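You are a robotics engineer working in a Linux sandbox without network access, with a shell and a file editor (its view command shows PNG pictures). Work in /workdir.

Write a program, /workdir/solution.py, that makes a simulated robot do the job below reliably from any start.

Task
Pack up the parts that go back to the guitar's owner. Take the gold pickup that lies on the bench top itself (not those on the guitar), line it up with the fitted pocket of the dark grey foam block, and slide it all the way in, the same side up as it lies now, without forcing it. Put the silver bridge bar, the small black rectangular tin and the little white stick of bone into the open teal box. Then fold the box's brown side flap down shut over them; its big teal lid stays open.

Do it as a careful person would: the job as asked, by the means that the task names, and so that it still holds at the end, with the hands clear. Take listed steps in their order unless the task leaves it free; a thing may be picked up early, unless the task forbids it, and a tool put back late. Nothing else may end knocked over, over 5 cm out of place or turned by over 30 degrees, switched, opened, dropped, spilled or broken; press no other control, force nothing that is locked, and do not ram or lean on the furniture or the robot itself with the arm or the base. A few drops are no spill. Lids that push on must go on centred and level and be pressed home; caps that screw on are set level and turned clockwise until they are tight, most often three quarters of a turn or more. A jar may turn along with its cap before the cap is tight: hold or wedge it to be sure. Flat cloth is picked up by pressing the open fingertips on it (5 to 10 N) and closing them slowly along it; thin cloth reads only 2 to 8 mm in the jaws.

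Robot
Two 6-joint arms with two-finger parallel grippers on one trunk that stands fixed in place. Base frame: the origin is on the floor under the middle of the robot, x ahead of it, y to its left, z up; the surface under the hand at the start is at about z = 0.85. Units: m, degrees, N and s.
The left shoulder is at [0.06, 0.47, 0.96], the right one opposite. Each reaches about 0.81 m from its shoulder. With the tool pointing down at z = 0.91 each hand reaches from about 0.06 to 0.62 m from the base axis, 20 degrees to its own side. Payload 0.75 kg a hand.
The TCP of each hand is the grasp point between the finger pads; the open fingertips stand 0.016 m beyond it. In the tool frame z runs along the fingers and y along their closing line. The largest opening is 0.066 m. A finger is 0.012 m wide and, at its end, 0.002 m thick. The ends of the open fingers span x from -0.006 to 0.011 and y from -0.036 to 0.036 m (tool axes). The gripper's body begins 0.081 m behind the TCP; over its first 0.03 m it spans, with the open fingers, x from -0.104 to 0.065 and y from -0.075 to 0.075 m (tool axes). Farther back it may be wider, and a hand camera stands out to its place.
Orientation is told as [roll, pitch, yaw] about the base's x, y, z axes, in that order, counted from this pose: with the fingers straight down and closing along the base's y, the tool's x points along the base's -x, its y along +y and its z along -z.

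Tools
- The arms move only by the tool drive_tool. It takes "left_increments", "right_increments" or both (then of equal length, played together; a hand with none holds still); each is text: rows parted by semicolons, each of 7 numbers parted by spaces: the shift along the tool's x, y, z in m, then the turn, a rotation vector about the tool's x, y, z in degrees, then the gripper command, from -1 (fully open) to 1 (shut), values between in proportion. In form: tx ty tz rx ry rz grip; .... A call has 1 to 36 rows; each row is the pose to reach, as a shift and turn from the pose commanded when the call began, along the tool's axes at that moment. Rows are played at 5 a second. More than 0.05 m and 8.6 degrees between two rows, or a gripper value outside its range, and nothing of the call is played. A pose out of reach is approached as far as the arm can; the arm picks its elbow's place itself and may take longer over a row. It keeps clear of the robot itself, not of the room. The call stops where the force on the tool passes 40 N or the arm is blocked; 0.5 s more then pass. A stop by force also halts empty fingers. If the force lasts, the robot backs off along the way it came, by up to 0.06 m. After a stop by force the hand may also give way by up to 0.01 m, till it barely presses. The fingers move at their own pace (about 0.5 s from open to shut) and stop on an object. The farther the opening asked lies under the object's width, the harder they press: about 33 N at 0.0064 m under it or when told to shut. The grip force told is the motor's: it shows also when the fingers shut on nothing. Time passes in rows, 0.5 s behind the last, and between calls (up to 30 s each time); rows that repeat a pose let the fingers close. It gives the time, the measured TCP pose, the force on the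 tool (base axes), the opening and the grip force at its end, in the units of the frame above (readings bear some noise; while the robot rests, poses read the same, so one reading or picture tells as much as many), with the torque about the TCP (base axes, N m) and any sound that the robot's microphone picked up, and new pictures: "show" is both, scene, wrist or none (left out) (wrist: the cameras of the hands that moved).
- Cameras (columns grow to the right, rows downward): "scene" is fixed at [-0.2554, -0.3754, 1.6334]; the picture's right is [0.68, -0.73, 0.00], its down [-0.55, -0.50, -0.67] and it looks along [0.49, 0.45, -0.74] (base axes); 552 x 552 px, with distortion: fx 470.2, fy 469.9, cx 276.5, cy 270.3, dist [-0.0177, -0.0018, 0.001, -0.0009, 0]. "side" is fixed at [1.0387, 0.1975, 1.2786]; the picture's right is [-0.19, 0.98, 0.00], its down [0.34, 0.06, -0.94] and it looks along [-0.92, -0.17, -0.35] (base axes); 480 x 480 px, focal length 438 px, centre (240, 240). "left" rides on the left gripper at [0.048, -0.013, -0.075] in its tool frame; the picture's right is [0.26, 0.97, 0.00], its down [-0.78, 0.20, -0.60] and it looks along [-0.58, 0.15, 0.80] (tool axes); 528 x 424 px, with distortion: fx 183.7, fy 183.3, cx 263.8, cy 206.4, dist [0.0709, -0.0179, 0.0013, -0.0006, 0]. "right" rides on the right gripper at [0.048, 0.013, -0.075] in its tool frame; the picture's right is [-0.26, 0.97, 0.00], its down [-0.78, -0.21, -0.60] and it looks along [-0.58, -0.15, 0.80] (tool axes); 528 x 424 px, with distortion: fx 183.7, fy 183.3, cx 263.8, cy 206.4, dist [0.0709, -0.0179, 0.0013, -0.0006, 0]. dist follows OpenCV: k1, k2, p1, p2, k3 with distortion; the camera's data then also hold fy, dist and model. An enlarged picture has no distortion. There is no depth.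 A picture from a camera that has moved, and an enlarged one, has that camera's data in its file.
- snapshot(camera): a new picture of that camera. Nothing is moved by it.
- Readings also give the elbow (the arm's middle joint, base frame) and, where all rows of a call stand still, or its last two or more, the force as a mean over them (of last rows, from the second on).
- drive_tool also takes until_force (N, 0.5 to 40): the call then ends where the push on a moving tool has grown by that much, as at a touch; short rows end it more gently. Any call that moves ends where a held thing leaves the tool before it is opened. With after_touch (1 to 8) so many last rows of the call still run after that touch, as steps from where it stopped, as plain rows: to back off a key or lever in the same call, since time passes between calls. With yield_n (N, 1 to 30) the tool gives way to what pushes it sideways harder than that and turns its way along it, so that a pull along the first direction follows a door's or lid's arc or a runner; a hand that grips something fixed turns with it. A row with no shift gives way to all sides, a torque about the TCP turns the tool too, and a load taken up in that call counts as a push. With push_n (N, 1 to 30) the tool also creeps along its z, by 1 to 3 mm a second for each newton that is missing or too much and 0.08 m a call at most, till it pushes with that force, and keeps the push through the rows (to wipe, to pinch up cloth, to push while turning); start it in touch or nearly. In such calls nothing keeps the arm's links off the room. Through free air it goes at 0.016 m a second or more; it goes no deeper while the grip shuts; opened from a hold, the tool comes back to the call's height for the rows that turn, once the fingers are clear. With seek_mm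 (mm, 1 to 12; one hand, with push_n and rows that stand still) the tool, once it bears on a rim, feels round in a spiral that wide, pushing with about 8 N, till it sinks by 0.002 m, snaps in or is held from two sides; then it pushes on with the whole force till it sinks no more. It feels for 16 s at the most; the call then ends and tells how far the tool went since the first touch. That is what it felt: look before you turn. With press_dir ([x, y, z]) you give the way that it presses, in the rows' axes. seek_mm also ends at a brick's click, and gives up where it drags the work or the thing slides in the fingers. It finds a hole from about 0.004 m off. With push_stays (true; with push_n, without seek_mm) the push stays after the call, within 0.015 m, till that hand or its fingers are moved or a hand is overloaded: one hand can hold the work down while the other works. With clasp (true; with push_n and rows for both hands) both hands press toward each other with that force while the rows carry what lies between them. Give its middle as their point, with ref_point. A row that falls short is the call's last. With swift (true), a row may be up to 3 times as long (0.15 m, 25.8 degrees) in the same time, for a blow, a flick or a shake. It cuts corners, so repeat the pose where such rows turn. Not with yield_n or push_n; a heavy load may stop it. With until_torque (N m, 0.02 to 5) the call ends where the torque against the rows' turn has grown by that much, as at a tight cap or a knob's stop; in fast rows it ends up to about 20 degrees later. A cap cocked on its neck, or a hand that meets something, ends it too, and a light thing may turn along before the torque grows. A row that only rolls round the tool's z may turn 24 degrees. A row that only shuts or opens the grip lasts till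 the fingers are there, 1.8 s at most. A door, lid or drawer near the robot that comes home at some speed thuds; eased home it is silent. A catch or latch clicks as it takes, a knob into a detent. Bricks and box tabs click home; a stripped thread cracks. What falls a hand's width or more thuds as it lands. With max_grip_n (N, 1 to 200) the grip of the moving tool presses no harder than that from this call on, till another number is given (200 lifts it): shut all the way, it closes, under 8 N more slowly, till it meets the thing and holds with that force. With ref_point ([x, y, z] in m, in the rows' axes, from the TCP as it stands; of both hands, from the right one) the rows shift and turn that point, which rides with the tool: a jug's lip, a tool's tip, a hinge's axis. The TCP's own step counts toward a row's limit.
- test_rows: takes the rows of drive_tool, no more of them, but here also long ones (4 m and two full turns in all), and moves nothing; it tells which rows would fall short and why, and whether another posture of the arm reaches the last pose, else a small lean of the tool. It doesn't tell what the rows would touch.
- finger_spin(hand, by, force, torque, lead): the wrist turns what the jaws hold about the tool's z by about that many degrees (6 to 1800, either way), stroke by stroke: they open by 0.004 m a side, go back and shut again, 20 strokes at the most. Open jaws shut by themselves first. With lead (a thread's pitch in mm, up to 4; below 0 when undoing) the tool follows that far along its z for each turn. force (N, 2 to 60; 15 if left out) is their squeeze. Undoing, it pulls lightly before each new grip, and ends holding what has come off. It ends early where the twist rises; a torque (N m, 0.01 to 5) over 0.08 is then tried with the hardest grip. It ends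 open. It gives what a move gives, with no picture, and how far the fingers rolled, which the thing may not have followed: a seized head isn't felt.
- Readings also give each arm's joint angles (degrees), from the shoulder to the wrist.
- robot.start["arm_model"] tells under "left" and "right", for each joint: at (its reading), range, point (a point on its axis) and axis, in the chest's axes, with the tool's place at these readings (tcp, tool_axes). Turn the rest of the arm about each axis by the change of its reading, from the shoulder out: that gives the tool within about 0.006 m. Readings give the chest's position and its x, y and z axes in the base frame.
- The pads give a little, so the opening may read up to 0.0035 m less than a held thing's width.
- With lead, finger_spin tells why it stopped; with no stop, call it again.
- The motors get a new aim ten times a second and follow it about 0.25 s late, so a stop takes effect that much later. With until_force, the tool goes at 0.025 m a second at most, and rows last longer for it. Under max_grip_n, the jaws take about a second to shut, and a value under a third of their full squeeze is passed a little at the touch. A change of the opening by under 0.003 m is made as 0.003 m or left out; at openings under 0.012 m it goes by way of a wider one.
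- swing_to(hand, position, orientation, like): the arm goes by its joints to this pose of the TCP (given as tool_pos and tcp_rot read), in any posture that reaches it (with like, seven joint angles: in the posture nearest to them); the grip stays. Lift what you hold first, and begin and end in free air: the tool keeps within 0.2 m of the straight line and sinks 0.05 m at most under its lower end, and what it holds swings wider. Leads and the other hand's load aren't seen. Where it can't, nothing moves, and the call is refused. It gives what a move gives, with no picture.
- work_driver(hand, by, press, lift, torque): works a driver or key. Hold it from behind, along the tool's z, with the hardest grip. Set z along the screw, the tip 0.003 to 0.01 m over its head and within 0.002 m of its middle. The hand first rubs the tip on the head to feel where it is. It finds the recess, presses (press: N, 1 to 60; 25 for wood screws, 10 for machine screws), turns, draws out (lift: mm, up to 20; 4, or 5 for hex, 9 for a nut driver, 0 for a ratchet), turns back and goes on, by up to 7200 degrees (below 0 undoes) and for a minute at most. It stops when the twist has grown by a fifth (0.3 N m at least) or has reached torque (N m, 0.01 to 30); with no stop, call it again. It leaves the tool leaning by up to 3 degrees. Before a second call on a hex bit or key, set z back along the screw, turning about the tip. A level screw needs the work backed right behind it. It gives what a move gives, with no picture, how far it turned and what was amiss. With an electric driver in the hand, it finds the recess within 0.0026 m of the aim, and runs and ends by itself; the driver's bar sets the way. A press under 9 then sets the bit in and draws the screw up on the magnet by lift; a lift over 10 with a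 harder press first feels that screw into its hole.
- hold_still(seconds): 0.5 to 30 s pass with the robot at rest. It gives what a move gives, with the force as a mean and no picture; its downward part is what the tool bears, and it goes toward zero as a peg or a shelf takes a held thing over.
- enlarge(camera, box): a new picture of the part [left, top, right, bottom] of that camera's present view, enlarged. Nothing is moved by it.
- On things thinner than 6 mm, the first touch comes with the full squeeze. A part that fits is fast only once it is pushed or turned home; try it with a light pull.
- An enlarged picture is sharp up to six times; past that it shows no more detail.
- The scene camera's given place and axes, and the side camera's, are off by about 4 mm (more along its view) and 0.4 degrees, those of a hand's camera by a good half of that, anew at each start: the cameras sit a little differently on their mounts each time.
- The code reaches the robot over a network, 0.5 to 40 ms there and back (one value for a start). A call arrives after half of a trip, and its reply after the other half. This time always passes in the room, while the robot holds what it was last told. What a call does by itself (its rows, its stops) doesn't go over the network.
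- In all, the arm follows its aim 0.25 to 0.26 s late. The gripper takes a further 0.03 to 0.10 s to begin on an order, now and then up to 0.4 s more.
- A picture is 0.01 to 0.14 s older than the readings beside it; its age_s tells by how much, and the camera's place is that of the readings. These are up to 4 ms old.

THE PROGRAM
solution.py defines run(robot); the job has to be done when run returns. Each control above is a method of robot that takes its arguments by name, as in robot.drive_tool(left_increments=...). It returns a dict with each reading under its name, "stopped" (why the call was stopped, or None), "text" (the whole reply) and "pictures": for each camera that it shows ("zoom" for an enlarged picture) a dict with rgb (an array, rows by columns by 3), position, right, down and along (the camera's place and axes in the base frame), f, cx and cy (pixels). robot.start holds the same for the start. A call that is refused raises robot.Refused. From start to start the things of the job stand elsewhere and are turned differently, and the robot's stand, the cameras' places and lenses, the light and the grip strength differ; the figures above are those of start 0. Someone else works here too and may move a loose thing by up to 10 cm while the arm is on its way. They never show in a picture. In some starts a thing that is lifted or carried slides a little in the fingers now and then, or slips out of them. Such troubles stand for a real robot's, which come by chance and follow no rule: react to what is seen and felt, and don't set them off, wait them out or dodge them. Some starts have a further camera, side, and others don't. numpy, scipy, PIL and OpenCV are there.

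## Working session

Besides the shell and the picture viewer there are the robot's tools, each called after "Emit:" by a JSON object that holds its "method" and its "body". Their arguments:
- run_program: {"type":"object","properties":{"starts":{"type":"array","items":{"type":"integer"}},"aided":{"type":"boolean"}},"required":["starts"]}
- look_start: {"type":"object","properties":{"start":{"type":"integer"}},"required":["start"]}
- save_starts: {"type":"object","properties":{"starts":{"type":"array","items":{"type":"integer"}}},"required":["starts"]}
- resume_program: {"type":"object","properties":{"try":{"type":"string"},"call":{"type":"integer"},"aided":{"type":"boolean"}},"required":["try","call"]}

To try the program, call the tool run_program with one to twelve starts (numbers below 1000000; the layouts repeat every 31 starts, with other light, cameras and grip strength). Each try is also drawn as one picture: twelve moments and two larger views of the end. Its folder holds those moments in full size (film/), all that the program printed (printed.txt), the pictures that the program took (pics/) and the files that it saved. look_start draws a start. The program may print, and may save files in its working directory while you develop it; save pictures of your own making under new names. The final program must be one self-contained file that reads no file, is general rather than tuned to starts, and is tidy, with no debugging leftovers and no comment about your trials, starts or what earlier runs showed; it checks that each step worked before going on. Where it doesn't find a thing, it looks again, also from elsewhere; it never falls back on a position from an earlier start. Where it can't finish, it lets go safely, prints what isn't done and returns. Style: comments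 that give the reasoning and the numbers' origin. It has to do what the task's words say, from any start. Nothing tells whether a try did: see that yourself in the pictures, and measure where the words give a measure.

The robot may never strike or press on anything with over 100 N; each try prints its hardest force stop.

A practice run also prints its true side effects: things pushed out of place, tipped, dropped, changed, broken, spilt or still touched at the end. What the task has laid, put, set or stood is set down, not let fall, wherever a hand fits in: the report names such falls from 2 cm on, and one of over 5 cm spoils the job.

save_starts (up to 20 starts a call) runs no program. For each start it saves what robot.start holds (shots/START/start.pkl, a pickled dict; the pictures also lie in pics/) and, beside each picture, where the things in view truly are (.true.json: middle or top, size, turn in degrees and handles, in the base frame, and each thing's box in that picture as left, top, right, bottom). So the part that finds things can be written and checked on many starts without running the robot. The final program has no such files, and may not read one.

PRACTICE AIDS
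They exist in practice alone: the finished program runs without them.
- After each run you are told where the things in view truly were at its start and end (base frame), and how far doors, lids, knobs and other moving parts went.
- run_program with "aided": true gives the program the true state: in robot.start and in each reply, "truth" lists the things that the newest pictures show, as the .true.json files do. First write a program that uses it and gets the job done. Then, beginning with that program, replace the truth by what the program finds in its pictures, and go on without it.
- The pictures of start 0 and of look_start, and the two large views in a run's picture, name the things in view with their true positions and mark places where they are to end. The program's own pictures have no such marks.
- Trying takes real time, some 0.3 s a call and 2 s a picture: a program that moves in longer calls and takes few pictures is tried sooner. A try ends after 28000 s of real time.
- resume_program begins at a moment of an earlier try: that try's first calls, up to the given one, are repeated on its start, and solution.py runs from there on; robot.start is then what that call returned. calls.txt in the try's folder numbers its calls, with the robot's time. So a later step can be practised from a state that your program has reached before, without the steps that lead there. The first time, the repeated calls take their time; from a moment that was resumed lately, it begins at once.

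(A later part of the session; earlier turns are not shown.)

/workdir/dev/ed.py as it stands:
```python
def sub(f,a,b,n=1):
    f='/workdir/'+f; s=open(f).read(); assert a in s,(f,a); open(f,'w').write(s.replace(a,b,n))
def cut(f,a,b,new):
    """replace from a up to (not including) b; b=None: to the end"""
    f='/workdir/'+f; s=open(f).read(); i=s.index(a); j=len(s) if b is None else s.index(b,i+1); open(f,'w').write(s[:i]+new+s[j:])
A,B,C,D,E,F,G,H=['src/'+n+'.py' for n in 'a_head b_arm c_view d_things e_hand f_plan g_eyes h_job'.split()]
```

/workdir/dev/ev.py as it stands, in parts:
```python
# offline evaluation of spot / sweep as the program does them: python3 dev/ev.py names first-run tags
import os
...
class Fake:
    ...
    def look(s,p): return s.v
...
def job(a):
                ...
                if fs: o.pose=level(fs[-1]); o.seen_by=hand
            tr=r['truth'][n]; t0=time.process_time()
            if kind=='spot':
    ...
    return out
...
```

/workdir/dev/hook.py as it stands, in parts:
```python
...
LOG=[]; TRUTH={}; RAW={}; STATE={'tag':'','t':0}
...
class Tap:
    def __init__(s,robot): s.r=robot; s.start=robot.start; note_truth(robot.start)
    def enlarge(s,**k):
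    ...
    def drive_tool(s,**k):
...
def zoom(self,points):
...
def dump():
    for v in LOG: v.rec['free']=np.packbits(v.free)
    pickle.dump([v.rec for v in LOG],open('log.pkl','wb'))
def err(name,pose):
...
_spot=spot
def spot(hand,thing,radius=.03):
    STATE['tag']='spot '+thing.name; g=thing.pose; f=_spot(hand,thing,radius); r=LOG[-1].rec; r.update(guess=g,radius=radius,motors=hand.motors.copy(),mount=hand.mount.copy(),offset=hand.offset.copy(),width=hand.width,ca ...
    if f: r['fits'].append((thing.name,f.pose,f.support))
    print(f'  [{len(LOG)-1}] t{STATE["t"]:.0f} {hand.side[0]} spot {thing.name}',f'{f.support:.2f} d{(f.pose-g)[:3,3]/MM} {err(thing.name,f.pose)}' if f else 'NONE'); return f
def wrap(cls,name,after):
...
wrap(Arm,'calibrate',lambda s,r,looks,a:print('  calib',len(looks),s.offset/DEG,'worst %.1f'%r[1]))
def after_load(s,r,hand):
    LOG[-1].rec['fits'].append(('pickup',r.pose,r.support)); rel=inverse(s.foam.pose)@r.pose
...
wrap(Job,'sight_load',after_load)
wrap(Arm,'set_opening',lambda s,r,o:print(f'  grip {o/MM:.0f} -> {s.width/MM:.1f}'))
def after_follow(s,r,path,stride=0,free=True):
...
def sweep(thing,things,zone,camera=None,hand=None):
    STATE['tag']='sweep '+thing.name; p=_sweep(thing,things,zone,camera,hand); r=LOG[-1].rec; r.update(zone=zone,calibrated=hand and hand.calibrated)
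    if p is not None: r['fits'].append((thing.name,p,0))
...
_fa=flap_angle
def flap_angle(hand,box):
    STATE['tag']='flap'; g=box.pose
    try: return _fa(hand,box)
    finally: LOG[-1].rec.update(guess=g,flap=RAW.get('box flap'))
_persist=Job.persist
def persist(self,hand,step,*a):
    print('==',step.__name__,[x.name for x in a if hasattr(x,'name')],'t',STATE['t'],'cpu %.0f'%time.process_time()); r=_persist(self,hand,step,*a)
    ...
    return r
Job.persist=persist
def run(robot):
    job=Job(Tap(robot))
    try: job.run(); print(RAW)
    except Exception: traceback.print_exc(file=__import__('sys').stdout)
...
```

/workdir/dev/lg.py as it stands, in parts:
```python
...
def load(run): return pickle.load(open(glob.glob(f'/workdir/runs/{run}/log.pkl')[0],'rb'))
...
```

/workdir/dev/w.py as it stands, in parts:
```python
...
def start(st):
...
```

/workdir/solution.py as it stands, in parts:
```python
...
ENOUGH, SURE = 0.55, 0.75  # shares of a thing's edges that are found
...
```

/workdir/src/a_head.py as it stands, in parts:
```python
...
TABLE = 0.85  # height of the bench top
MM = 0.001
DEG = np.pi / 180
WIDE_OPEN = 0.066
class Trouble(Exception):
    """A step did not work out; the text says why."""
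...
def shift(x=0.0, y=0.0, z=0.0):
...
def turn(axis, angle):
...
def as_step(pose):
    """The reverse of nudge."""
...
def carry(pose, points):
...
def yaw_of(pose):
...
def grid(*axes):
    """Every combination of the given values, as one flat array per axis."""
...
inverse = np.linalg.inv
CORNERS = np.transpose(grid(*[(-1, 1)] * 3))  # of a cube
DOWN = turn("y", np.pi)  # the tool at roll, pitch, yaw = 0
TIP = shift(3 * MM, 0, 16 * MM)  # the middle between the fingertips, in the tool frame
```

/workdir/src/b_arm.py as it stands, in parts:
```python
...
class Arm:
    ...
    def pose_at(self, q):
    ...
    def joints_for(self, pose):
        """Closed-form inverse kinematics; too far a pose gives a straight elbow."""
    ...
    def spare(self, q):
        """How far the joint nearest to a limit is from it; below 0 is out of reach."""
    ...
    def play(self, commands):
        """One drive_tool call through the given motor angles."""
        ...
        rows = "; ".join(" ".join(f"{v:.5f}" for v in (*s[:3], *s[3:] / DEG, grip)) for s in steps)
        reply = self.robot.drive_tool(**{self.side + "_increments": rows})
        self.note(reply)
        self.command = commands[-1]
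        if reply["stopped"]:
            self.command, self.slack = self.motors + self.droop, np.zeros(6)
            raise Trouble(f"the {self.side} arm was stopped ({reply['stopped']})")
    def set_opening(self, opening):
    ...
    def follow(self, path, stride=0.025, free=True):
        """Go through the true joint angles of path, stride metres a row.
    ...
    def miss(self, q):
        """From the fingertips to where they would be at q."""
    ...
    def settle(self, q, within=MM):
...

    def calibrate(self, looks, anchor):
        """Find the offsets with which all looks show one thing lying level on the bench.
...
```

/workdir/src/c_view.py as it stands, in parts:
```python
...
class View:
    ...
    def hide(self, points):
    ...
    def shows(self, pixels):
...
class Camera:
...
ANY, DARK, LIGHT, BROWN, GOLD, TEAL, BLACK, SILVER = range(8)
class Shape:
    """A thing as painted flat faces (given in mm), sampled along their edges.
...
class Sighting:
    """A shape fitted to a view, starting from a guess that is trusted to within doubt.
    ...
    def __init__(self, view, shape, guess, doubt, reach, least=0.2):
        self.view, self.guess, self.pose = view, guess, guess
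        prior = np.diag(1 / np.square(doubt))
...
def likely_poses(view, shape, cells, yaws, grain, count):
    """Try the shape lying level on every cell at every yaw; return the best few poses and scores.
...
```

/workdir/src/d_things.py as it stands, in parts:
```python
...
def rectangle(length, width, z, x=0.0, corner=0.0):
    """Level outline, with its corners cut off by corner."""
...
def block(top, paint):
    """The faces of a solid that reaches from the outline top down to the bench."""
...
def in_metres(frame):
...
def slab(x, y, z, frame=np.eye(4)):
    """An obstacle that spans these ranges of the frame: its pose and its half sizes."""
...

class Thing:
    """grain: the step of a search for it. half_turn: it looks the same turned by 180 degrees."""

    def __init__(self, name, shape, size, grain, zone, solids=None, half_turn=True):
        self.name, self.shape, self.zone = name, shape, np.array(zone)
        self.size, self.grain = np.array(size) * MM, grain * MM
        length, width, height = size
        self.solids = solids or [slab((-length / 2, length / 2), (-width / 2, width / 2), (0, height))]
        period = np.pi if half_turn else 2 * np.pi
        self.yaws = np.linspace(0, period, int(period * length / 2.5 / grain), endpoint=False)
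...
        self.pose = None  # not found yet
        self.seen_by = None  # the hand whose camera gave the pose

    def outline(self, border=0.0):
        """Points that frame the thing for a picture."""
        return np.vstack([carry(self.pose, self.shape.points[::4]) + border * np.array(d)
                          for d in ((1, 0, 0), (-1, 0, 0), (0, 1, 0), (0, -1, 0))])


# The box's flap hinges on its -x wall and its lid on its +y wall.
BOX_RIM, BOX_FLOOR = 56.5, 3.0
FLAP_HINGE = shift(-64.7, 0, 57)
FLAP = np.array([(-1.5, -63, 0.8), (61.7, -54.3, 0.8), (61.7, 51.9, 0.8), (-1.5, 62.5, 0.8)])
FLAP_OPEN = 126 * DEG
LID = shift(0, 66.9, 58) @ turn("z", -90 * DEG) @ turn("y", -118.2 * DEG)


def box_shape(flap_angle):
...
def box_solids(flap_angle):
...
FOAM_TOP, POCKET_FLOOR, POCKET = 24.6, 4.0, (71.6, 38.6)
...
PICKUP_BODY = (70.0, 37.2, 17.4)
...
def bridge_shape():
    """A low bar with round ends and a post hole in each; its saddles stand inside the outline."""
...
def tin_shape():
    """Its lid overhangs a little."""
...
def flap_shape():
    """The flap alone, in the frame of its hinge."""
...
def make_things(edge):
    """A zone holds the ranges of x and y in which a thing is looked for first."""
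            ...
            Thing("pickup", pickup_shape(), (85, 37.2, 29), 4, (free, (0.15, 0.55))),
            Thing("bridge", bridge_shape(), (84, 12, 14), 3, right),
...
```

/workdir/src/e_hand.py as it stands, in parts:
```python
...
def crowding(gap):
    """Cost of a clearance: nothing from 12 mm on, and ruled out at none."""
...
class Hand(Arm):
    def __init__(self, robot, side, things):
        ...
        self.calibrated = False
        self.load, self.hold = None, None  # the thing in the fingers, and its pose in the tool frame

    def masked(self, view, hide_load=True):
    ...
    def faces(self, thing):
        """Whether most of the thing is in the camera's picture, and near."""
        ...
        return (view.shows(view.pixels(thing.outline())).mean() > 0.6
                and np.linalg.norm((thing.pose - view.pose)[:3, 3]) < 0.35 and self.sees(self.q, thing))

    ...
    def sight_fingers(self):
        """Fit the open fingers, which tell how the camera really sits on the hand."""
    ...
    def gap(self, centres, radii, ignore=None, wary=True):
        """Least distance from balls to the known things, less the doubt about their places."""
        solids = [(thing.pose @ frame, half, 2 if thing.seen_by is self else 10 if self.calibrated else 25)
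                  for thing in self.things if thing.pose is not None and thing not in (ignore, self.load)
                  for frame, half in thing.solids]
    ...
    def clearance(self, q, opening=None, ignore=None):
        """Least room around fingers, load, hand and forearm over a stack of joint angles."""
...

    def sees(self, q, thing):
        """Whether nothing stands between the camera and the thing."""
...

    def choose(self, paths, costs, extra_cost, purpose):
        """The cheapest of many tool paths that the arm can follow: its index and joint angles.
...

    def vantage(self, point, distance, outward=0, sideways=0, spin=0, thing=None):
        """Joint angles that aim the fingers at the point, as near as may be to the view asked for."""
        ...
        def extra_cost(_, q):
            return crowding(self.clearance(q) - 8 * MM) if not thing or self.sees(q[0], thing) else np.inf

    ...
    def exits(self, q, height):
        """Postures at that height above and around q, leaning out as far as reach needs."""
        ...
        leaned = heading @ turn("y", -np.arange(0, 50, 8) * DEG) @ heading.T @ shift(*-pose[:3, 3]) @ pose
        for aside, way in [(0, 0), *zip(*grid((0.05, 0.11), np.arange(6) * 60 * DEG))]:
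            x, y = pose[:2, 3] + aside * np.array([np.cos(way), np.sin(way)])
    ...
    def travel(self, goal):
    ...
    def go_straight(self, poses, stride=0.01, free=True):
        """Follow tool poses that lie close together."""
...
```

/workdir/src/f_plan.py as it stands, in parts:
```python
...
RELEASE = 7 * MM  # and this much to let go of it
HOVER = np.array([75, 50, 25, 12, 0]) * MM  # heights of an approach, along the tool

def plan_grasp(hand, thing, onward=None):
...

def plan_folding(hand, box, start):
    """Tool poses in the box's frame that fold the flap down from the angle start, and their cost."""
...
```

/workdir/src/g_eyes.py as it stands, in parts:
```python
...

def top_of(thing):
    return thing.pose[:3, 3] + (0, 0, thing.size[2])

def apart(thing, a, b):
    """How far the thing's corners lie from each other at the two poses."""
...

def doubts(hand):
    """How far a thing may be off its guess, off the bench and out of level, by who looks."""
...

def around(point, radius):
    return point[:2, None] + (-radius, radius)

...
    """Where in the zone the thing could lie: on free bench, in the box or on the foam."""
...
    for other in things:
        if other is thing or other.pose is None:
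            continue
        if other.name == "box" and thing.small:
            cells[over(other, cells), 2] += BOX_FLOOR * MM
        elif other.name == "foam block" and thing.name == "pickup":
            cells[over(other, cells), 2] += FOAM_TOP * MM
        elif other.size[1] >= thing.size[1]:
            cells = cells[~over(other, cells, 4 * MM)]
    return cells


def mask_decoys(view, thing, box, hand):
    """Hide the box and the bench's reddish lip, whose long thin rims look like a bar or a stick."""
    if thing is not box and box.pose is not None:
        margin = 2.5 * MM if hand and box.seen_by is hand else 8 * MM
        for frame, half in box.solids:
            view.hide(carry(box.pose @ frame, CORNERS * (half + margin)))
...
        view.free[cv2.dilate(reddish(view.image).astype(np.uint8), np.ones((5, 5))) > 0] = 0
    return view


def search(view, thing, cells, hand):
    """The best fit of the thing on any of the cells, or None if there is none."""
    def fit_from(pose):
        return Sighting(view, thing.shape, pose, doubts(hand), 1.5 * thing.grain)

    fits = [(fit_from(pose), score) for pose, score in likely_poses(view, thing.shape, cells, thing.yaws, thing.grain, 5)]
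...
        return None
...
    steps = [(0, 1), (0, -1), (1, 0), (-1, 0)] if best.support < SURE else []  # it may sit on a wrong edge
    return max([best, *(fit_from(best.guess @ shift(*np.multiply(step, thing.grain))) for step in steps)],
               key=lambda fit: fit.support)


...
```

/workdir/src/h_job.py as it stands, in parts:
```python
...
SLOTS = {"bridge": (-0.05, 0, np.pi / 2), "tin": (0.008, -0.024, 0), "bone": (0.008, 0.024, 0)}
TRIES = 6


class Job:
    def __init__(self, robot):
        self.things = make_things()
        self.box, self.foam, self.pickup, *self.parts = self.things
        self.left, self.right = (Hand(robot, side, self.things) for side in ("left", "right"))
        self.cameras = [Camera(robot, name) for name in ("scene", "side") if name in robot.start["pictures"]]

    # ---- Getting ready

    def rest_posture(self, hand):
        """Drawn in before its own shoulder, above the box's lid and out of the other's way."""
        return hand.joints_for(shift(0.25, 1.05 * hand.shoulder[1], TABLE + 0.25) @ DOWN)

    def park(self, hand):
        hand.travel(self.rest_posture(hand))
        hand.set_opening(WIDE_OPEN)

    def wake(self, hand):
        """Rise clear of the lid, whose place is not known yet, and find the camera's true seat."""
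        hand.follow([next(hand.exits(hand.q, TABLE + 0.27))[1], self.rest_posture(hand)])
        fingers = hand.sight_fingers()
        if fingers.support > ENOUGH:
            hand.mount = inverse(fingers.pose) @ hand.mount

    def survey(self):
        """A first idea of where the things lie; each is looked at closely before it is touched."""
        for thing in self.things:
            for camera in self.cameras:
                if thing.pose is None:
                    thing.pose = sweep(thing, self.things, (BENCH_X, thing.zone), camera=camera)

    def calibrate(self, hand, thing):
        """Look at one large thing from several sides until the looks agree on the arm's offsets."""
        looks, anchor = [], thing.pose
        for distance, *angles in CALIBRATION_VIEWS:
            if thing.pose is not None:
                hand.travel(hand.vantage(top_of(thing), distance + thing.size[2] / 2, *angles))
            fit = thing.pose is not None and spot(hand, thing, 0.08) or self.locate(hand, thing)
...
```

```bash
cd /workdir/dev && python3 - <<'E'
from ed import *
# arm
sub(B,'''        reply = self.robot.drive_tool(**{self.side + "_increments": rows})
''','''        try:
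            reply = self.robot.drive_tool(**{self.side + "_increments": rows})
        except self.robot.Refused as refusal:
            raise Trouble(f"a move of the {self.side} arm was refused ({refusal})")
''')
sub(B,'''    def calibrate(self''','''    def touch_down(self, q):
        """Go on to q, where something may be met; returns how far above q the tool stays.

        Friction can hold the tool some millimetres short just as a touch does, so a
        miss of that size is pushed once more, which adds 8 N at the most.
        """
        droop = self.droop
        self.follow([q], 0.005)
        if 1.2 * MM < -self.miss(q)[2] < 9 * MM:
            self.follow([q], 0.005)
        self.droop = droop
        return -self.miss(q)[2]

    def calibrate(self''')
# things
cut(D,"class Thing:","    def outline",'''class Thing:
    """grain: the step of a search for it. half_turn: it looks the same turned by 180 degrees.
    tipped: its shape when it lies on its side.
    """

    def __init__(self, name, shape, size, grain, zone, solids=None, half_turn=True, tipped=None):
        self.name, self.zone, self.grain = name, np.array(zone), grain * MM
        self.shape, self.upright, self.tipped = shape, shape, tipped
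        self.upright_size = np.array(size) * MM
        length, width, height = size
        self.small = height < 15
        self.solids = solids or [slab((-length / 2, length / 2), (-width / 2, width / 2), (0, height))]
        period = np.pi if half_turn else 2 * np.pi
        self.yaws = np.linspace(0, period, int(period * length / 2.5 / grain), endpoint=False)
        self.pose = None  # not found yet, or in a hand
        self.seen_by = None  # the hand whose camera gave the pose
        self.handled = False  # once it has been in a hand it may lie any way up
        self.fallen = False

    @property
    def size(self):
        return self.upright_size[[0, 2, 1]] if self.shape is self.tipped else self.upright_size

    def shapes(self):
        return [self.upright, self.tipped] if self.handled and self.tipped else [self.shape]

''')
cut(D,'            Thing("bridge"',None,'''            Thing("bridge", bridge_shape(), (84, 12, 14), 3, right,
                  tipped=Shape(block(rectangle(82, 7.5, 12.3), SILVER), spacing=1.8)),
            Thing("tin", tin_shape(), (44, 30, 10), 3, right),
            Thing("bone", Shape(block(rectangle(43, 5, 8), LIGHT), spacing=1.5), (43, 5, 8), 2, right,
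                  tipped=Shape(block(rectangle(43, 7.7, 5), LIGHT), spacing=1.8)))
''')
sub(C,"self.view, self.guess, self.pose = view, guess, guess","self.view, self.shape, self.guess, self.pose = view, shape, guess, guess")
# hand
sub(E,"""        self.load, self.hold = None, None  # the thing in the fingers, and its pose in the tool frame
""","""        # The thing in the fingers, its pose in the tool frame, and the tool's pose as it was taken.
        self.load, self.hold, self.origin = None, None, None
""")
sub(E,"thing not in (ignore, self.load)","thing is not ignore")
sub(E,"and self.sees(self.q, thing))","and self.sees(self.q, thing.marks(), thing))")
cut(E,"    def sees(self","    def choose",'''    def sees(self, q, points, ignore=None):
        """Whether nothing stands between the camera and the points."""
        eye = (self.pose_at(q) @ self.mount)[:3, 3]
        return self.gap(np.linspace(points + 0.05 * (eye - points), eye, 60), 0, ignore, wary=False) > 2 * MM

''')
cut(E,"    def vantage(self","        leans = ",'''    def vantage(self, points, distance, outward=0, sideways=0, spin=0, ignore=None):
        """Joint angles that aim the fingers at the points, as near as may be to the view asked for."""
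        point = points.mean(0)
''')
sub(E,"if not thing or self.sees(q[0], thing) else np.inf","if self.sees(q[0], points, ignore) else np.inf")
sub(E,"        for aside, way in [(0, 0), *zip(*grid((0.05, 0.11), np.arange(6) * 60 * DEG))]:","""        back = self.joints_for(pose @ shift(z=max(height - pose[2, 3], 0) / pose[2, 2]))
        if self.spare(back) > 2 * DEG:
            yield 0, back
        for aside, way in [(0, 0), *zip(*grid((0.05, 0.11), np.arange(6) * 60 * DEG))]:""")
sub(D,"    def outline(self","""    def marks(self):
        \"\"\"Two points on its top that a camera should have in sight.\"\"\"
        return carry(self.pose, self.size * [(-0.3, 0, 1), (0.3, 0, 1)])

    def outline(self""")
# eyes
cut(G,"def top_of","def apart","")
cut(G,"def doubts(hand)","def around",'''def doubts(hand, thing):
    """How far a thing may be off its guess, off the bench and out of level, by who looks."""
    height, tilt = (5, 0.6) if hand is None else (1.5, 0.6) if hand.calibrated else (12, 4)
    if thing.handled and not thing.small:  # a dropped pickup may lean on the foam
        height, tilt = 6, 10
    return np.array([10 * MM, 10 * MM, height * MM, tilt * DEG, tilt * DEG, 8 * DEG])


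''')
cut(G,"def cells_for",None,'''def cells_for(thing, things, zone):
    """Where in the zone the thing could lie: on the bench, in the box or on the foam."""
    x_range = np.maximum(zone[0], thing.zone[0, 0])
    cells = np.transpose(grid(np.arange(*x_range, thing.grain), np.arange(*zone[1], thing.grain), [TABLE]))
    under, height = (things[0], BOX_FLOOR) if thing.small else (things[1], FOAM_TOP)
    if thing.handled and under.pose is not None:
        cells[over(under, cells), 2] += height * MM
    return cells


def mask_decoys(view, thing, things, hand):
    """Hide the larger things and the bench's reddish lip, whose rims look like a bar or a stick."""
    for other in things[:things.index(thing)] if thing.small else things[:1]:
        if other is not thing and other.pose is not None:
            margin = 2.5 * MM if hand and other.seen_by is hand else 8 * MM
            for frame, half in other.solids:
                view.hide(carry(other.pose @ frame, CORNERS * (half + margin)))
    if thing.small:
        view.free[cv2.dilate(reddish(view.image).astype(np.uint8), np.ones((5, 5))) > 0] = 0
    return view


def search(view, thing, cells, hand):
    """The best fit of the thing on any of the cells, or None if none of them is in view."""
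    def fit_from(shape, pose):
        return Sighting(view, shape, pose, doubts(hand, thing), 1.5 * thing.grain)

    fits = [(fit_from(shape, pose), score) for shape in thing.shapes()
            for pose, score in likely_poses(view, shape, cells, thing.yaws, thing.grain, 5)]
    if not fits:
        return None
    best = max(fits, key=lambda fit: fit[0].support + fit[1])[0]
    # A poor fit may have caught a wrong edge: start it again from close by.
    steps = np.array([(0, 1), (0, -1), (1, 0), (-1, 0)]) * thing.grain if best.support < SURE else []
    return max([best, *(fit_from(shape, best.guess @ shift(*step)) for step in steps for shape in thing.shapes())],
               key=lambda fit: fit.support)


def resting_pose(fit):
    """Level on what the search laid it on, unless the fit shows it clearly leaning."""
    return fit.pose if fit.pose[2, 2] < np.cos(8 * DEG) else level(fit.pose, fit.guess[2, 3])


def spot(hand, thing, radius=0.03):
    """Look for the thing within radius of where it was, without moving. Returns the sighting."""
    view = mask_decoys(hand.look(thing.outline(radius / 2)), thing, hand.things, hand)
    doubt, least = doubts(hand, thing), 0.2
    if thing.seen_by is hand and not thing.small:  # a few edges tell that it has stayed put
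        doubt, least = doubt * (0.4, 0.4, 1, 1, 1, 0.3), 0.07
    fit = Sighting(view, thing.shape, thing.pose, doubt, 1.5 * thing.grain, least)
    if fit.support < SURE:
        other = search(view, thing, cells_for(thing, hand.things, around(thing.pose[:, 3], radius)), hand)
        fit = other if other and other.support > fit.support + 0.05 else fit
    if fit.support < ENOUGH:
        return None
    thing.shape, thing.pose = fit.shape, resting_pose(fit) if thing.handled else level(fit.pose)
    thing.seen_by = hand if hand.calibrated else None
    return fit


def sweep(thing, things, zone, camera=None, hand=None):
    """A likely pose of the thing in a stretch of the bench, from one distant picture, or None."""
    frame = np.transpose(grid(*zone, (TABLE, TABLE + np.ptp(thing.shape.points[:, 2]))))
    view = mask_decoys(hand.look(frame) if hand else camera.zoom(frame), thing, things, hand)
    fit = search(view, thing, cells_for(thing, things, zone), hand)
    return level(fit.pose, fit.guess[2, 3]) if fit and fit.support > LIKELY else None


def sight_load(hand):
    """See how the pickup sits in the fingers: they fix its yaw and roll, but it may slide and pitch."""
    held, shape = hand.pose @ hand.hold, hand.load.shape
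    view = hand.look(carry(held, shape.points * 1.3), hide_load=False)
    doubt = [4 * MM, MM, 3 * MM, 2 * DEG, 6 * DEG, 2 * DEG]
    fit = Sighting(view, shape, held, doubt, 5 * MM)
    if fit.support < 0.65:
        for along, down, pitch in zip(*grid((-7, 0, 7), (0, 5), (-14, 0, 14))):
            other = Sighting(view, shape, held @ shift(along * MM, 0, -down * MM) @ turn("y", pitch * DEG),
                             doubt, 5 * MM)
            fit = other if other.support > fit.support + 0.05 else fit
    if fit.support < LIKELY:
        raise Trouble("the pickup cannot be made out in the fingers")
    hand.hold = inverse(hand.pose) @ fit.pose
    return fit.pose


def height_in_pocket(pose, foam):
    """How high above the bench the highest corner of the pickup's underside is."""
    return carry(inverse(foam) @ pose, rectangle(*PICKUP_BODY[:2], 0) * MM)[:, 2].max()


def is_seated(hand, pickup, foam):
    """Whether the pickup lies on the pocket's floor; the walls fix all but its height and tilt."""
    seat = foam @ shift(z=POCKET_FLOOR * MM)
    view = hand.look(carry(seat, pickup.shape.points * 1.4))
    fit = Sighting(view, pickup.shape, seat, [0.7 * MM, 0.7 * MM, 6 * MM, 3 * DEG, 3 * DEG, DEG], 6 * MM)
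    return fit.support > ENOUGH and height_in_pocket(fit.pose, foam) < (POCKET_FLOOR + 4) * MM


def flap_angle(hand, box):
    """Measure how far the flap stands open, and bring the box's pose and shape up to date."""
    view = hand.look(box.outline(0.01))
    angles = np.array([0, 10, 25, 45, 70, 100, 126]) * DEG
    fit = max((Sighting(view, box_shape(angle), box.pose, doubts(hand, box), 12 * MM) for angle in angles),
              key=lambda fit: fit.support)
    if fit.support < ENOUGH:
        box.shape = fit.shape if fit.support > LIKELY else box.shape
        return None
    hinge = fit.pose @ in_metres(FLAP_HINGE)
    only_hinge = np.array([0.5 * MM, 0.5 * MM, 0.5 * MM, 0.2 * DEG, 15 * DEG, 0.2 * DEG])
    flap = max((Sighting(view, flap_shape(), hinge @ turn("y", -angle), only_hinge, 6 * MM) for angle in angles),
               key=lambda fit: fit.support)
    if flap.support < 0.4:
        return None
    angle = -as_step(inverse(hinge) @ flap.pose)[4]
    box.pose, box.seen_by, box.shape, box.solids = level(fit.pose), hand, box_shape(angle), box_solids(angle)
    return angle
''')
sub(G,"""        box.shape = fit.shape if fit.support > LIKELY else box.shape
""","")
cut(H,"TRIES = 6",None,'''TRIES = 6
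SHUT = 4 * DEG  # the flap's angle is measured to about 1 degree


class Job:
    def __init__(self, robot):
        self.cameras = [Camera(robot, name) for name in ("scene", "side") if name in robot.start["pictures"]]
        self.things = make_things(bench_edge(self.cameras[0].plain))
        self.box, self.foam, self.pickup, *self.parts = self.things
        self.left, self.right = (Hand(robot, side, self.things) for side in ("left", "right"))
        self.hand = self.left  # only one hand is over the work at a time

    # ---- Getting ready

    def rest_posture(self, hand):
        """Drawn in before its own shoulder, above the box's lid and out of the other's way."""
        return hand.joints_for(shift(0.25, 1.05 * hand.shoulder[1], TABLE + 0.25) @ DOWN)

    def park(self):
        hand = self.hand
        if hand.load:
            self.put_back()
        hand.travel(self.rest_posture(hand))
        hand.set_opening(WIDE_OPEN)

    def use(self, hand):
        if hand is not self.hand:
            self.park()
            self.hand = hand
        if not hand.calibrated:
            self.calibrate(self.foam if hand is self.left else self.box)
        return hand

    def wake(self):
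        """Rise clear of the lid, whose place is not known yet, and find the cameras' true seats."""
        for self.hand in (self.right, self.left):
            hand = self.hand
            hand.follow([next(hand.exits(hand.q, TABLE + 0.27))[1], self.rest_posture(hand)])
            fingers = hand.sight_fingers()
            if fingers.support > ENOUGH:
                hand.mount = inverse(fingers.pose) @ hand.mount

    def survey(self):
        """A first idea of where the things lie; each is looked at closely before it is touched."""
        for thing in self.things:
            for camera in self.cameras:
                if thing.pose is None:
                    thing.pose = sweep(thing, self.things, thing.zone, camera=camera)
        if self.box.pose is None:  # nothing low may be approached before the tall lid is found
            self.locate(self.box)

    def calibrate(self, thing):
        """Look at one large thing from several sides until the looks agree on the arm's offsets."""
        hand, looks = self.hand, []
        if thing.pose is None:
            self.locate(thing)
        anchor = thing.pose[:2, 3]
        for distance, *angles in CALIBRATION_VIEWS:
            hand.travel(hand.vantage(thing.marks(), distance + thing.size[2] / 2, *angles, ignore=thing))
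            fit = spot(hand, thing, 0.08) or self.locate(thing)
            looks.append((hand.motors, inverse(hand.pose) @ fit.pose, fit.covariance))
            thing.pose, worst = hand.calibrate(looks, anchor)
            if worst > 6:  # the thing was moved, or a look was wrong
                looks = looks[-1:]
                thing.pose, _ = hand.calibrate(looks, anchor)
            if len(looks) == 4:
                hand.calibrated, thing.seen_by = True, hand
                return
        raise Trouble(f"the {hand.side} hand's looks at the {thing.name} do not agree")

    # ---- Looking

    def scan(self, thing, point, distance):
        """Search the bench around the point with the hand's camera."""
        try:
            posture = self.hand.vantage(np.array([[*point[:2], TABLE + 0.01]]), distance, ignore=thing)
        except Trouble:
            return None
        self.hand.travel(posture)
        return sweep(thing, self.things, around(point, 0.55 * distance), hand=self.hand)

    def guesses(self, thing):
        """Places where the thing may be: where it was, then wherever a camera finds its like."""
        last = thing.pose
        yield last
        if last is not None:  # it is moved by 10 cm at the most, and seldom bounces farther
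            yield self.scan(thing, last[:3, 3], 0.25)
        zone = thing.zone + [(0, 0.04), (-0.08, 0.08)]
        for camera in self.cameras:
            yield sweep(thing, self.things, zone, camera=camera)
        points = np.transpose(grid(zone[0].mean() + np.array([-0.08, 0.08]),
                                   np.linspace(*zone[1] + (0.08, -0.08), 4), [TABLE]))
        if thing is not self.box and self.box.pose is not None:  # in it, and under its lid and flap
            sides = np.array([(0, 0, 0), (1, 0, 0), (-1, 0, 0), (0, 1, 0), (0, -1, 0)])
            points = np.vstack([points, carry(self.box.pose, 0.09 * sides)])
        middle = zone.mean(1) if last is None else last[:2, 3]
        for point in sorted(points, key=lambda point: np.linalg.norm(point[:2] - middle)):
            yield self.scan(thing, point, 0.2 if thing.small else 0.26)

    def locate(self, thing):
        """A fresh, close sighting of the thing."""
        hand, last = self.hand, thing.pose
        fit = last is not None and hand.faces(thing) and spot(hand, thing)
        if fit:
            return fit
        for guess in self.guesses(thing):
            if guess is None:
                continue
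            thing.pose, thing.seen_by = guess, None
            try:
                posture = hand.vantage(thing.marks(), 0.06 + 0.8 * thing.size[0], ignore=thing)
            except Trouble:
                posture = None
            if posture is not None:
                hand.travel(posture)
                fit = spot(hand, thing, 0.05)
                if fit:
                    return fit
            thing.pose = last
        thing.pose = None if thing.small else last
        raise Trouble(f"the {thing.name} is not to be seen")

    def has_stayed(self, thing, planned):
        """A look on the way: someone may have moved the thing since the plan was made."""
        if not spot(self.hand, thing):
            self.locate(thing)
        if apart(thing, thing.pose, planned) > 12 * MM:
            raise Trouble(f"the {thing.name} is not where it was")

    def in_box(self, part):
        return part.pose is not None and over(self.box, part.pose[None, :3, 3])[0]

    # ---- Taking and letting go

    def take(self, thing, onward=None):
        hand, planned = self.hand, thing.pose
        grasp, width = plan_grasp(hand, thing, onward)
        hand.set_opening(width + FINGER_ROOM)
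        hand.travel(hand.joints_for(planned @ grasp @ shift(z=-HOVER[0])))
        for height in HOVER[2:4]:
            if not spot(hand, thing) or apart(thing, thing.pose, planned) > 12 * MM:
                raise Trouble(f"the {thing.name} is not where it was")
            hand.go_straight([thing.pose @ grasp @ shift(z=-height)])
        hand.settle(hand.joints_for(thing.pose @ grasp @ shift(z=-HOVER[3])))
        if hand.touch_down(hand.joints_for(thing.pose @ grasp)) > 5 * MM:
            raise Trouble(f"the fingers landed on something at the {thing.name}")
        hand.set_opening(0)
        thing.handled = True
        if not max(width - 5 * MM, MM) < hand.width < width + 4 * MM:  # the pads give by up to 3.5 mm
            raise Trouble(f"the fingers missed the {thing.name}")
        hand.load, hand.hold, hand.origin = thing, inverse(grasp), thing.pose @ grasp
        thing.pose, thing.fallen = None, False
        hand.go_straight(hand.origin @ shift(z=-np.array([0.015, LIFT])))

    def let_go(self, floor):
        """Open the fingers a little; the load stays below them, on a floor of that height."""
        hand = self.hand
        hand.set_opening(min(max(hand.width + RELEASE + 2 * MM, 13 * MM), WIDE_OPEN))
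        hand.load.pose, hand.load.seen_by = level(hand.pose @ hand.hold, floor), None
        hand.load = None

    def put_back(self):
        """Set the load down where it was taken."""
        hand = self.hand
        above = hand.origin @ shift(z=-LIFT)
        floor = (hand.origin @ hand.hold)[2, 3]
        hand.travel(hand.joints_for(above))
        hand.touch_down(hand.joints_for(hand.origin))
        self.let_go(floor)
        hand.go_straight([above])

    # ---- The steps

    def seat_pickup(self):
        hand, foam, pickup = self.use(self.left), self.foam, self.pickup

        def onward(hold):
            try:
                return plan_seating(hand, foam, hold)[1]
            except Trouble:
                return np.inf

        if self.box.seen_by is not hand:  # its lid may overhang the way
            self.locate(self.box)
        if not hand.load:
            if pickup.handled and is_seated(hand, pickup, self.locate(foam).pose):
                return
            self.locate(pickup)
            self.take(pickup, onward)
        try:
            sight_load(hand)
            way, _ = plan_seating(hand, foam, hand.hold)
        except Trouble:  # it has slid too far in the fingers: take it afresh
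            self.put_back()
            raise
        planned = foam.pose
        hand.travel(hand.joints_for(planned @ way[0] @ inverse(hand.hold)))
        for step in way[[1, 1, 2]]:  # the camera sees pocket and pickup together, so its own errors cancel
            self.has_stayed(foam, planned)
            sight_load(hand)
            tool = foam.pose @ step @ inverse(hand.hold)
            hand.go_straight([tool], 0.005)
            hand.settle(hand.joints_for(tool))
        tools = foam.pose @ way @ inverse(hand.hold)
        hand.go_straight(tools[3:-1], 0.002, free=False)
        hand.touch_down(hand.joints_for(tools[-1]))
        if height_in_pocket(sight_load(hand), foam.pose) > (FOAM_TOP - 2.5) * MM:
            raise Trouble("the pickup has not entered the pocket")
        self.let_go(TABLE + POCKET_FLOOR * MM)
        hand.go_straight([shift(z=0.05) @ hand.pose])
        if not is_seated(hand, pickup, self.locate(foam).pose):
            raise Trouble("the pickup has not slid all the way in")

    def find_parts(self):
        """All three are seen closely first, so that taking one does not knock another."""
        self.use(self.right)
        for part in self.parts:
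            if part.seen_by is None:
                self.locate(part)

    def pack(self, part):
        hand, box = self.use(self.right), self.box
        if hand.load not in (None, part):
            self.put_back()
        if not hand.load:
            self.locate(part)
            if self.in_box(part) and not part.fallen:
                return
            part.fallen = False  # what fell into the box gets one try at being laid down properly
            self.take(part)
        path, planned = plan_placing(hand, box, SLOTS[part.name]), box.pose
        hand.travel(hand.joints_for(planned @ path[0]))
        self.has_stayed(box, planned)
        hand.travel(hand.joints_for(box.pose @ path[0]))
        hand.go_straight(box.pose @ path[1:-1])
        if hand.touch_down(hand.joints_for(box.pose @ path[-1])) > 12 * MM:
            raise Trouble(f"the {part.name} has not reached the box's floor")
        self.let_go(TABLE + BOX_FLOOR * MM)
        hand.go_straight(box.pose @ path[-2::-1])
        hand.set_opening(hand.opening + 0.015)
        self.locate(part)
        if not self.in_box(part):
            raise Trouble(f"the {part.name} is not in the box")

    def look_at_flap(self):
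        """Its angle, seen from a slant across the hinge, where the height of its edge shows."""
        hand, box = self.hand, self.box
        hand.set_opening(WIDE_OPEN)
        for slant in (20, -20, 0):
            across = (hand.heading(box.pose[:3, 3]).T @ box.pose)[:2, 0]
            hand.travel(hand.vantage(box.marks(), 0.14, *slant * across * np.sign(across[0]), ignore=box))
            angle = flap_angle(hand, box)
            if angle is not None:
                return angle
        self.locate(box)
        raise Trouble("the flap cannot be made out")

    def fold_flap(self):
        box, angle = self.box, self.look_at_flap()
        if angle < SHUT:
            return
        hand, path = plan_folding((self.hand, self.left if self.hand is self.right else self.right), box, angle)
        if hand is not self.hand:
            self.use(hand)
            self.look_at_flap()
        planned = box.pose
        hand.set_opening(0)
        hand.travel(hand.joints_for(planned @ path[0]))
        hand.go_straight(box.pose @ path[1:3])
        hand.go_straight(box.pose @ path[3:], 0.006, free=False)
        hand.play([hand.command] * 4)  # a moment for the fold to set
        hand.go_straight([shift(z=0.04) @ hand.pose])
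        box.shape, box.solids = box_shape(0), box_solids(0)
        if self.look_at_flap() > SHUT:
            raise Trouble("the flap is not shut")

    # ---- Trying again

    def recover(self):
        """After trouble: note a lost load, and draw back from whatever is near."""
        hand = self.hand
        if hand.load:
            hand.set_opening(0)
            if hand.width < 2 * MM:
                hand.load.fallen = True
                self.let_go(TABLE)
        elif hand.width > MM:
            hand.set_opening(min(max(hand.opening, hand.width + RELEASE), WIDE_OPEN))
        depth = TABLE + 0.085 - hand.pose[2, 3]
        if depth > 0:
            q = hand.joints_for(np.array([hand.pose @ shift(z=-depth), shift(z=depth) @ hand.pose]))
            hand.follow([max(q, key=lambda q: hand.clearance(q[None]) + min(hand.spare(q), 0))], 0.012)
        if not hand.load and hand.clearance(hand.q[None], WIDE_OPEN) > 0:
            hand.set_opening(WIDE_OPEN)  # out of the camera's way

    def persist(self, step, *arguments, tries=TRIES):
        """Repeat a step till it works. Each step starts from what it finds."""
        for attempt in range(tries + 1):
            try:
                if attempt:
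                    self.recover()
                if attempt < tries:
                    step(*arguments)
                    return True
            except Trouble as trouble:
                print(f"Trouble: {trouble}.")
        return False

    def run(self):
        """Returns what is not done."""
        self.persist(self.wake)
        self.persist(self.survey, tries=2)
        undone = [] if self.persist(self.seat_pickup) else ["the pickup is not seated in the foam"]
        self.persist(self.find_parts, tries=2)
        # The second round looks at each part once more before the flap hides it.
        packed = {part: self.persist(self.pack, part, tries=tries) for tries in (TRIES, 2) for part in self.parts}
        undone += [f"the {part.name} is not seen in the box" for part in self.parts if not packed[part]]
        left_out = self.hand.load or any(part.pose is not None and not self.in_box(part) for part in self.parts)
        if left_out or not self.persist(self.fold_flap):
            undone.append("the flap is not shut")
        if not self.persist(self.park, tries=3):
            undone.append("the hand is not clear")
        return undone


def run(robot):
    undone = Job(robot).run()
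    print("Not done: " + "; ".join(undone) + "." if undone else "Done.")
''')
sub(F,"HOVER = np","LIFT = 38 * MM  # a first lift, which keeps a part below the overhang of lid and flap\nHOVER = np")
cut(F,"def plan_folding",None,'''def plan_folding(hands, box, start):
    """Which hand is to fold the flap down from the angle start, and its tool poses in the box's frame."""
    y, spin, out, side = grid((-20, -35, 0), np.arange(0, 360, 30) * DEG, np.arange(0, 41, 10) * DEG,
                              np.arange(-20, 21, 10) * DEG)
    x, z = (fingertip_arc(start) + FLAP_HINGE[[0, 2], 3]).T
    solids, seen_by, plans = box.solids, box.seen_by, []
    for hand, change in zip(hands, (0, 0.3)):  # changing hands has to be worth it
        heading = turn("z", -yaw_of(box.pose)) @ hand.heading(box.pose[:3, 3])
        turns = heading @ turn("y", -out) @ turn("x", side) @ heading.T @ turn("z", spin) @ DOWN
        paths = shift(x * MM, y[:, None] * MM, z * MM) @ turns[:, None] @ inverse(TIP)
        # The fingers' backs slope, and so does a hand that leans over the flap: both would bear down on it.
        costs = (np.hypot(out, side) + 0.4 * np.abs(np.sin(spin)) + 3 * np.maximum(-turns[:, 0, 2], 0)
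                 + 0.004 * np.abs(y + 20))
        box.solids, box.seen_by = solids[:-1], hand  # the flap itself is to be touched
        try:
            best, q = hand.choose(box.pose @ paths, costs, lambda _, q: crowding(hand.clearance(q, 0)), "fold")
            plans.append((change + costs[best] + crowding(hand.clearance(q, 0)), hand, paths[best]))
        except Trouble:
            continue
        finally:
            box.solids, box.seen_by = solids, seen_by
    if not plans:
        raise Trouble("neither hand has room to fold the flap")
    return min(plans, key=lambda plan: plan[0])[1:]
''')
# hook
K='dev/hook.py'
cut(K,"def after_load","wrap(Arm,'set_opening'",'''_sl=sight_load
def sight_load(hand):
    STATE['tag']='load'; g=hand.pose@hand.hold
    try: p=_sl(hand)
    finally: LOG[-1].rec.update(held=g,tool=hand.pose)
    rel=inverse(hand.things[1].pose)@p; s=[f.support for f in FITS[-20:] if f.pose is p][0]; LOG[-1].rec['fits'].append(('pickup',p,s))
    e=Rotation.from_matrix(rel[:3,:3]).as_euler('xyz',degrees=True); h=inverse(TIP@DOWN)@hand.hold
    print(f'  [{len(LOG)-1}] load {s:.2f} hold',h[:3,3]/MM,Rotation.from_matrix(h[:3,:3]).as_euler('xyz',degrees=True),'in foam',rel[:3,3]/MM,e,RAW.get('pu')); return p
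FITS=[]
wrap(Sighting,'__init__',lambda s,r,*a,**k:(FITS.append(s),FITS.__delitem__(slice(0,-40))))
_is=is_seated
def is_seated(hand,pickup,foam):
    STATE['tag']='seated'; r=_is(hand,pickup,foam); f=FITS[-1]; LOG[-1].rec['fits'].append(('pickup',f.pose,f.support)); LOG[-1].rec['foam']=foam
    print(f'  [{len(LOG)-1}] seated {r} {f.support:.2f} h {height_in_pocket(f.pose,foam)/MM:.1f}',RAW.get('pu')); return r
MOVES=[]
wrap(Arm,'play',lambda s,r,c:MOVES.append(dict(side=s.side,commands=np.array(c),motors=s.motors.copy(),slack=s.slack.copy(),droop=s.droop.copy(),load=s.load and s.load.name,z=s.pose[2,3],F=STATE['last'][s.side+'_contact_force'],t=STATE['t'])))
wrap(Arm,'touch_down',lambda s,r,q:print('  touch miss',s.miss(q)/MM,'F',STATE['last'][s.side+'_contact_force']))
''')
sub(K,"wrap(Arm,'set_opening',lambda s,r,o:print(f'  grip {o/MM:.0f} -> {s.width/MM:.1f}'))","wrap(Arm,'set_opening',lambda s,r,o:o or print(f'  grip {s.width/MM:.1f}'))")
sub(K,"def __init__(s,robot): s.r=robot;","def __init__(s,robot): s.Refused=robot.Refused; s.r=robot;")
sub(K,"    pickle.dump([v.rec","    pickle.dump(MOVES,open('moves.pkl','wb')); LOG[0].rec['edge']=STATE['edge']\n    pickle.dump([v.rec")
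sub(K,"g=thing.pose; f=_spot(hand,thing,radius); r=LOG[-1].rec; r.update(","g=thing.pose; seen=thing.seen_by is hand; f=_spot(hand,thing,radius); r=LOG[-1].rec; r.update(seen=seen,handled=thing.handled,")
sub(K,"f'{f.support:.2f} d{","f'{f.support:.2f}{\" tipped\" if f.shape is thing.tipped else \"\"} d{")
sub(K,"r.update(zone=zone,","r.update(handled=thing.handled,zone=zone,")
sub(K,"    try: return _fa(hand,box)","    try: a=_fa(hand,box); print(f'  [{len(LOG)-1}] flap',a and round(a/DEG,1),RAW.get('box flap'),'box',err('box',box.pose)); return a")
cut(K,"def persist(self","Job.persist=persist",'''def persist(self,step,*a,**k):
    print('==',step.__name__,[x.name for x in a if hasattr(x,'name')],'t',STATE['t'],'cpu %.0f'%time.process_time()); r=_persist(self,step,*a,**k)
    if not r: print('== FAILED')
    return r
''')
sub(K,"    try: job.run(); print(RAW)","    STATE['edge']=job.box.zone[0,0]+.01\n    try: print('UNDONE',job.run(),RAW,'t',STATE['t'])")
sub('dev/ev.py',"tr=r['truth'][n];","t.handled=r.get('handled',False); tr=r['truth'][n];")
E
cd ..; cat dev/g1.py
```

```text
from w import *
import time
exec(src('f'))
SP=[(-.038,0,np.pi/2),(.008,-.022,0),(.008,.024,0)]
def ang(R):
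    return f'{np.arccos(-R[2,2])/DEG:.0f}'
for st in map(int,sys.argv[1:]) if sys.argv[1:] else range(31):
    t0=time.process_time(); R=start(st); T=truth(st); th=make_things(); L,Rt=[Hand(R,s,th) for s in('left','right')]
    for t in th: t.pose=T[t.name]
    box,foam,pu,*parts=th; out=f'{st}: '
    def own(h):
        h.calibrated=True
        for t in th: t.seen_by=h
    def go(h,pose):
        q=h.joints_for(pose); r=h.route(q); z=h.pose_at(np.array(r))[:,2,3].max(); h.motors=q; return f'^{(z-TABLE)/MM:.0f}' if len(r)>1 else ''
    try:
        own(L)
        def onward(hold):
            try: return plan_seating(L,foam,hold)[1]
            except Trouble: return np.inf
        g,w=plan_grasp(L,pu,onward); L.width=w; L.motors=L.joints_for(pu.pose@g@shift(z=-.075)); L.load,L.hold=pu,inverse(g); way,c=plan_seating(L,foam,L.hold)
        out+=f'PU {ang(g)} seat c{c:.2f}{go(L,foam.pose@way[0]@g)} | '; L.load=None; pu.pose=foam.pose
    except Trouble as e: out+=f'!!{e} | '
    own(Rt); Rt.motors=Rt.vantage(box.pose[:3,3]+[0,0,.056],.18)
    for p,sp in zip(parts,SP):
        try:
            g,w=plan_grasp(Rt,p); Rt.width=w+FINGER_ROOM; out+=f't{ang(g)}'; go(Rt,p.pose@g@shift(z=-.075)); Rt.width=w
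            Rt.load,Rt.hold=p,inverse(g); path=plan_placing(Rt,box,sp); out+=go(Rt,box.pose@path[0]); P=path[-1]@Rt.hold
            out+=f' ->({P[0,3]/MM:.0f},{P[1,3]/MM:.0f},{yaw_of(P)/DEG:.0f}) l{np.arccos(min(P[2,2],1))/DEG:.0f} gap{Rt.clearance(Rt.joints_for(box.pose@path),w+RELEASE)/MM:.0f} | '; p.pose=box.pose@P
        except Trouble as e: out+=f'!!{e} | '
        Rt.load=None
    box.solids=box.solids[:-1]
    for h in (L,Rt):
        own(h)
        try: out+=f'{h.side[0]}{plan_folding(h,box,FLAP_OPEN)[1]:.2f} '
        except Trouble: out+=h.side[0]+'- '
    print(out,f'{time.process_time()-t0:.0f}s',flush=True)
```

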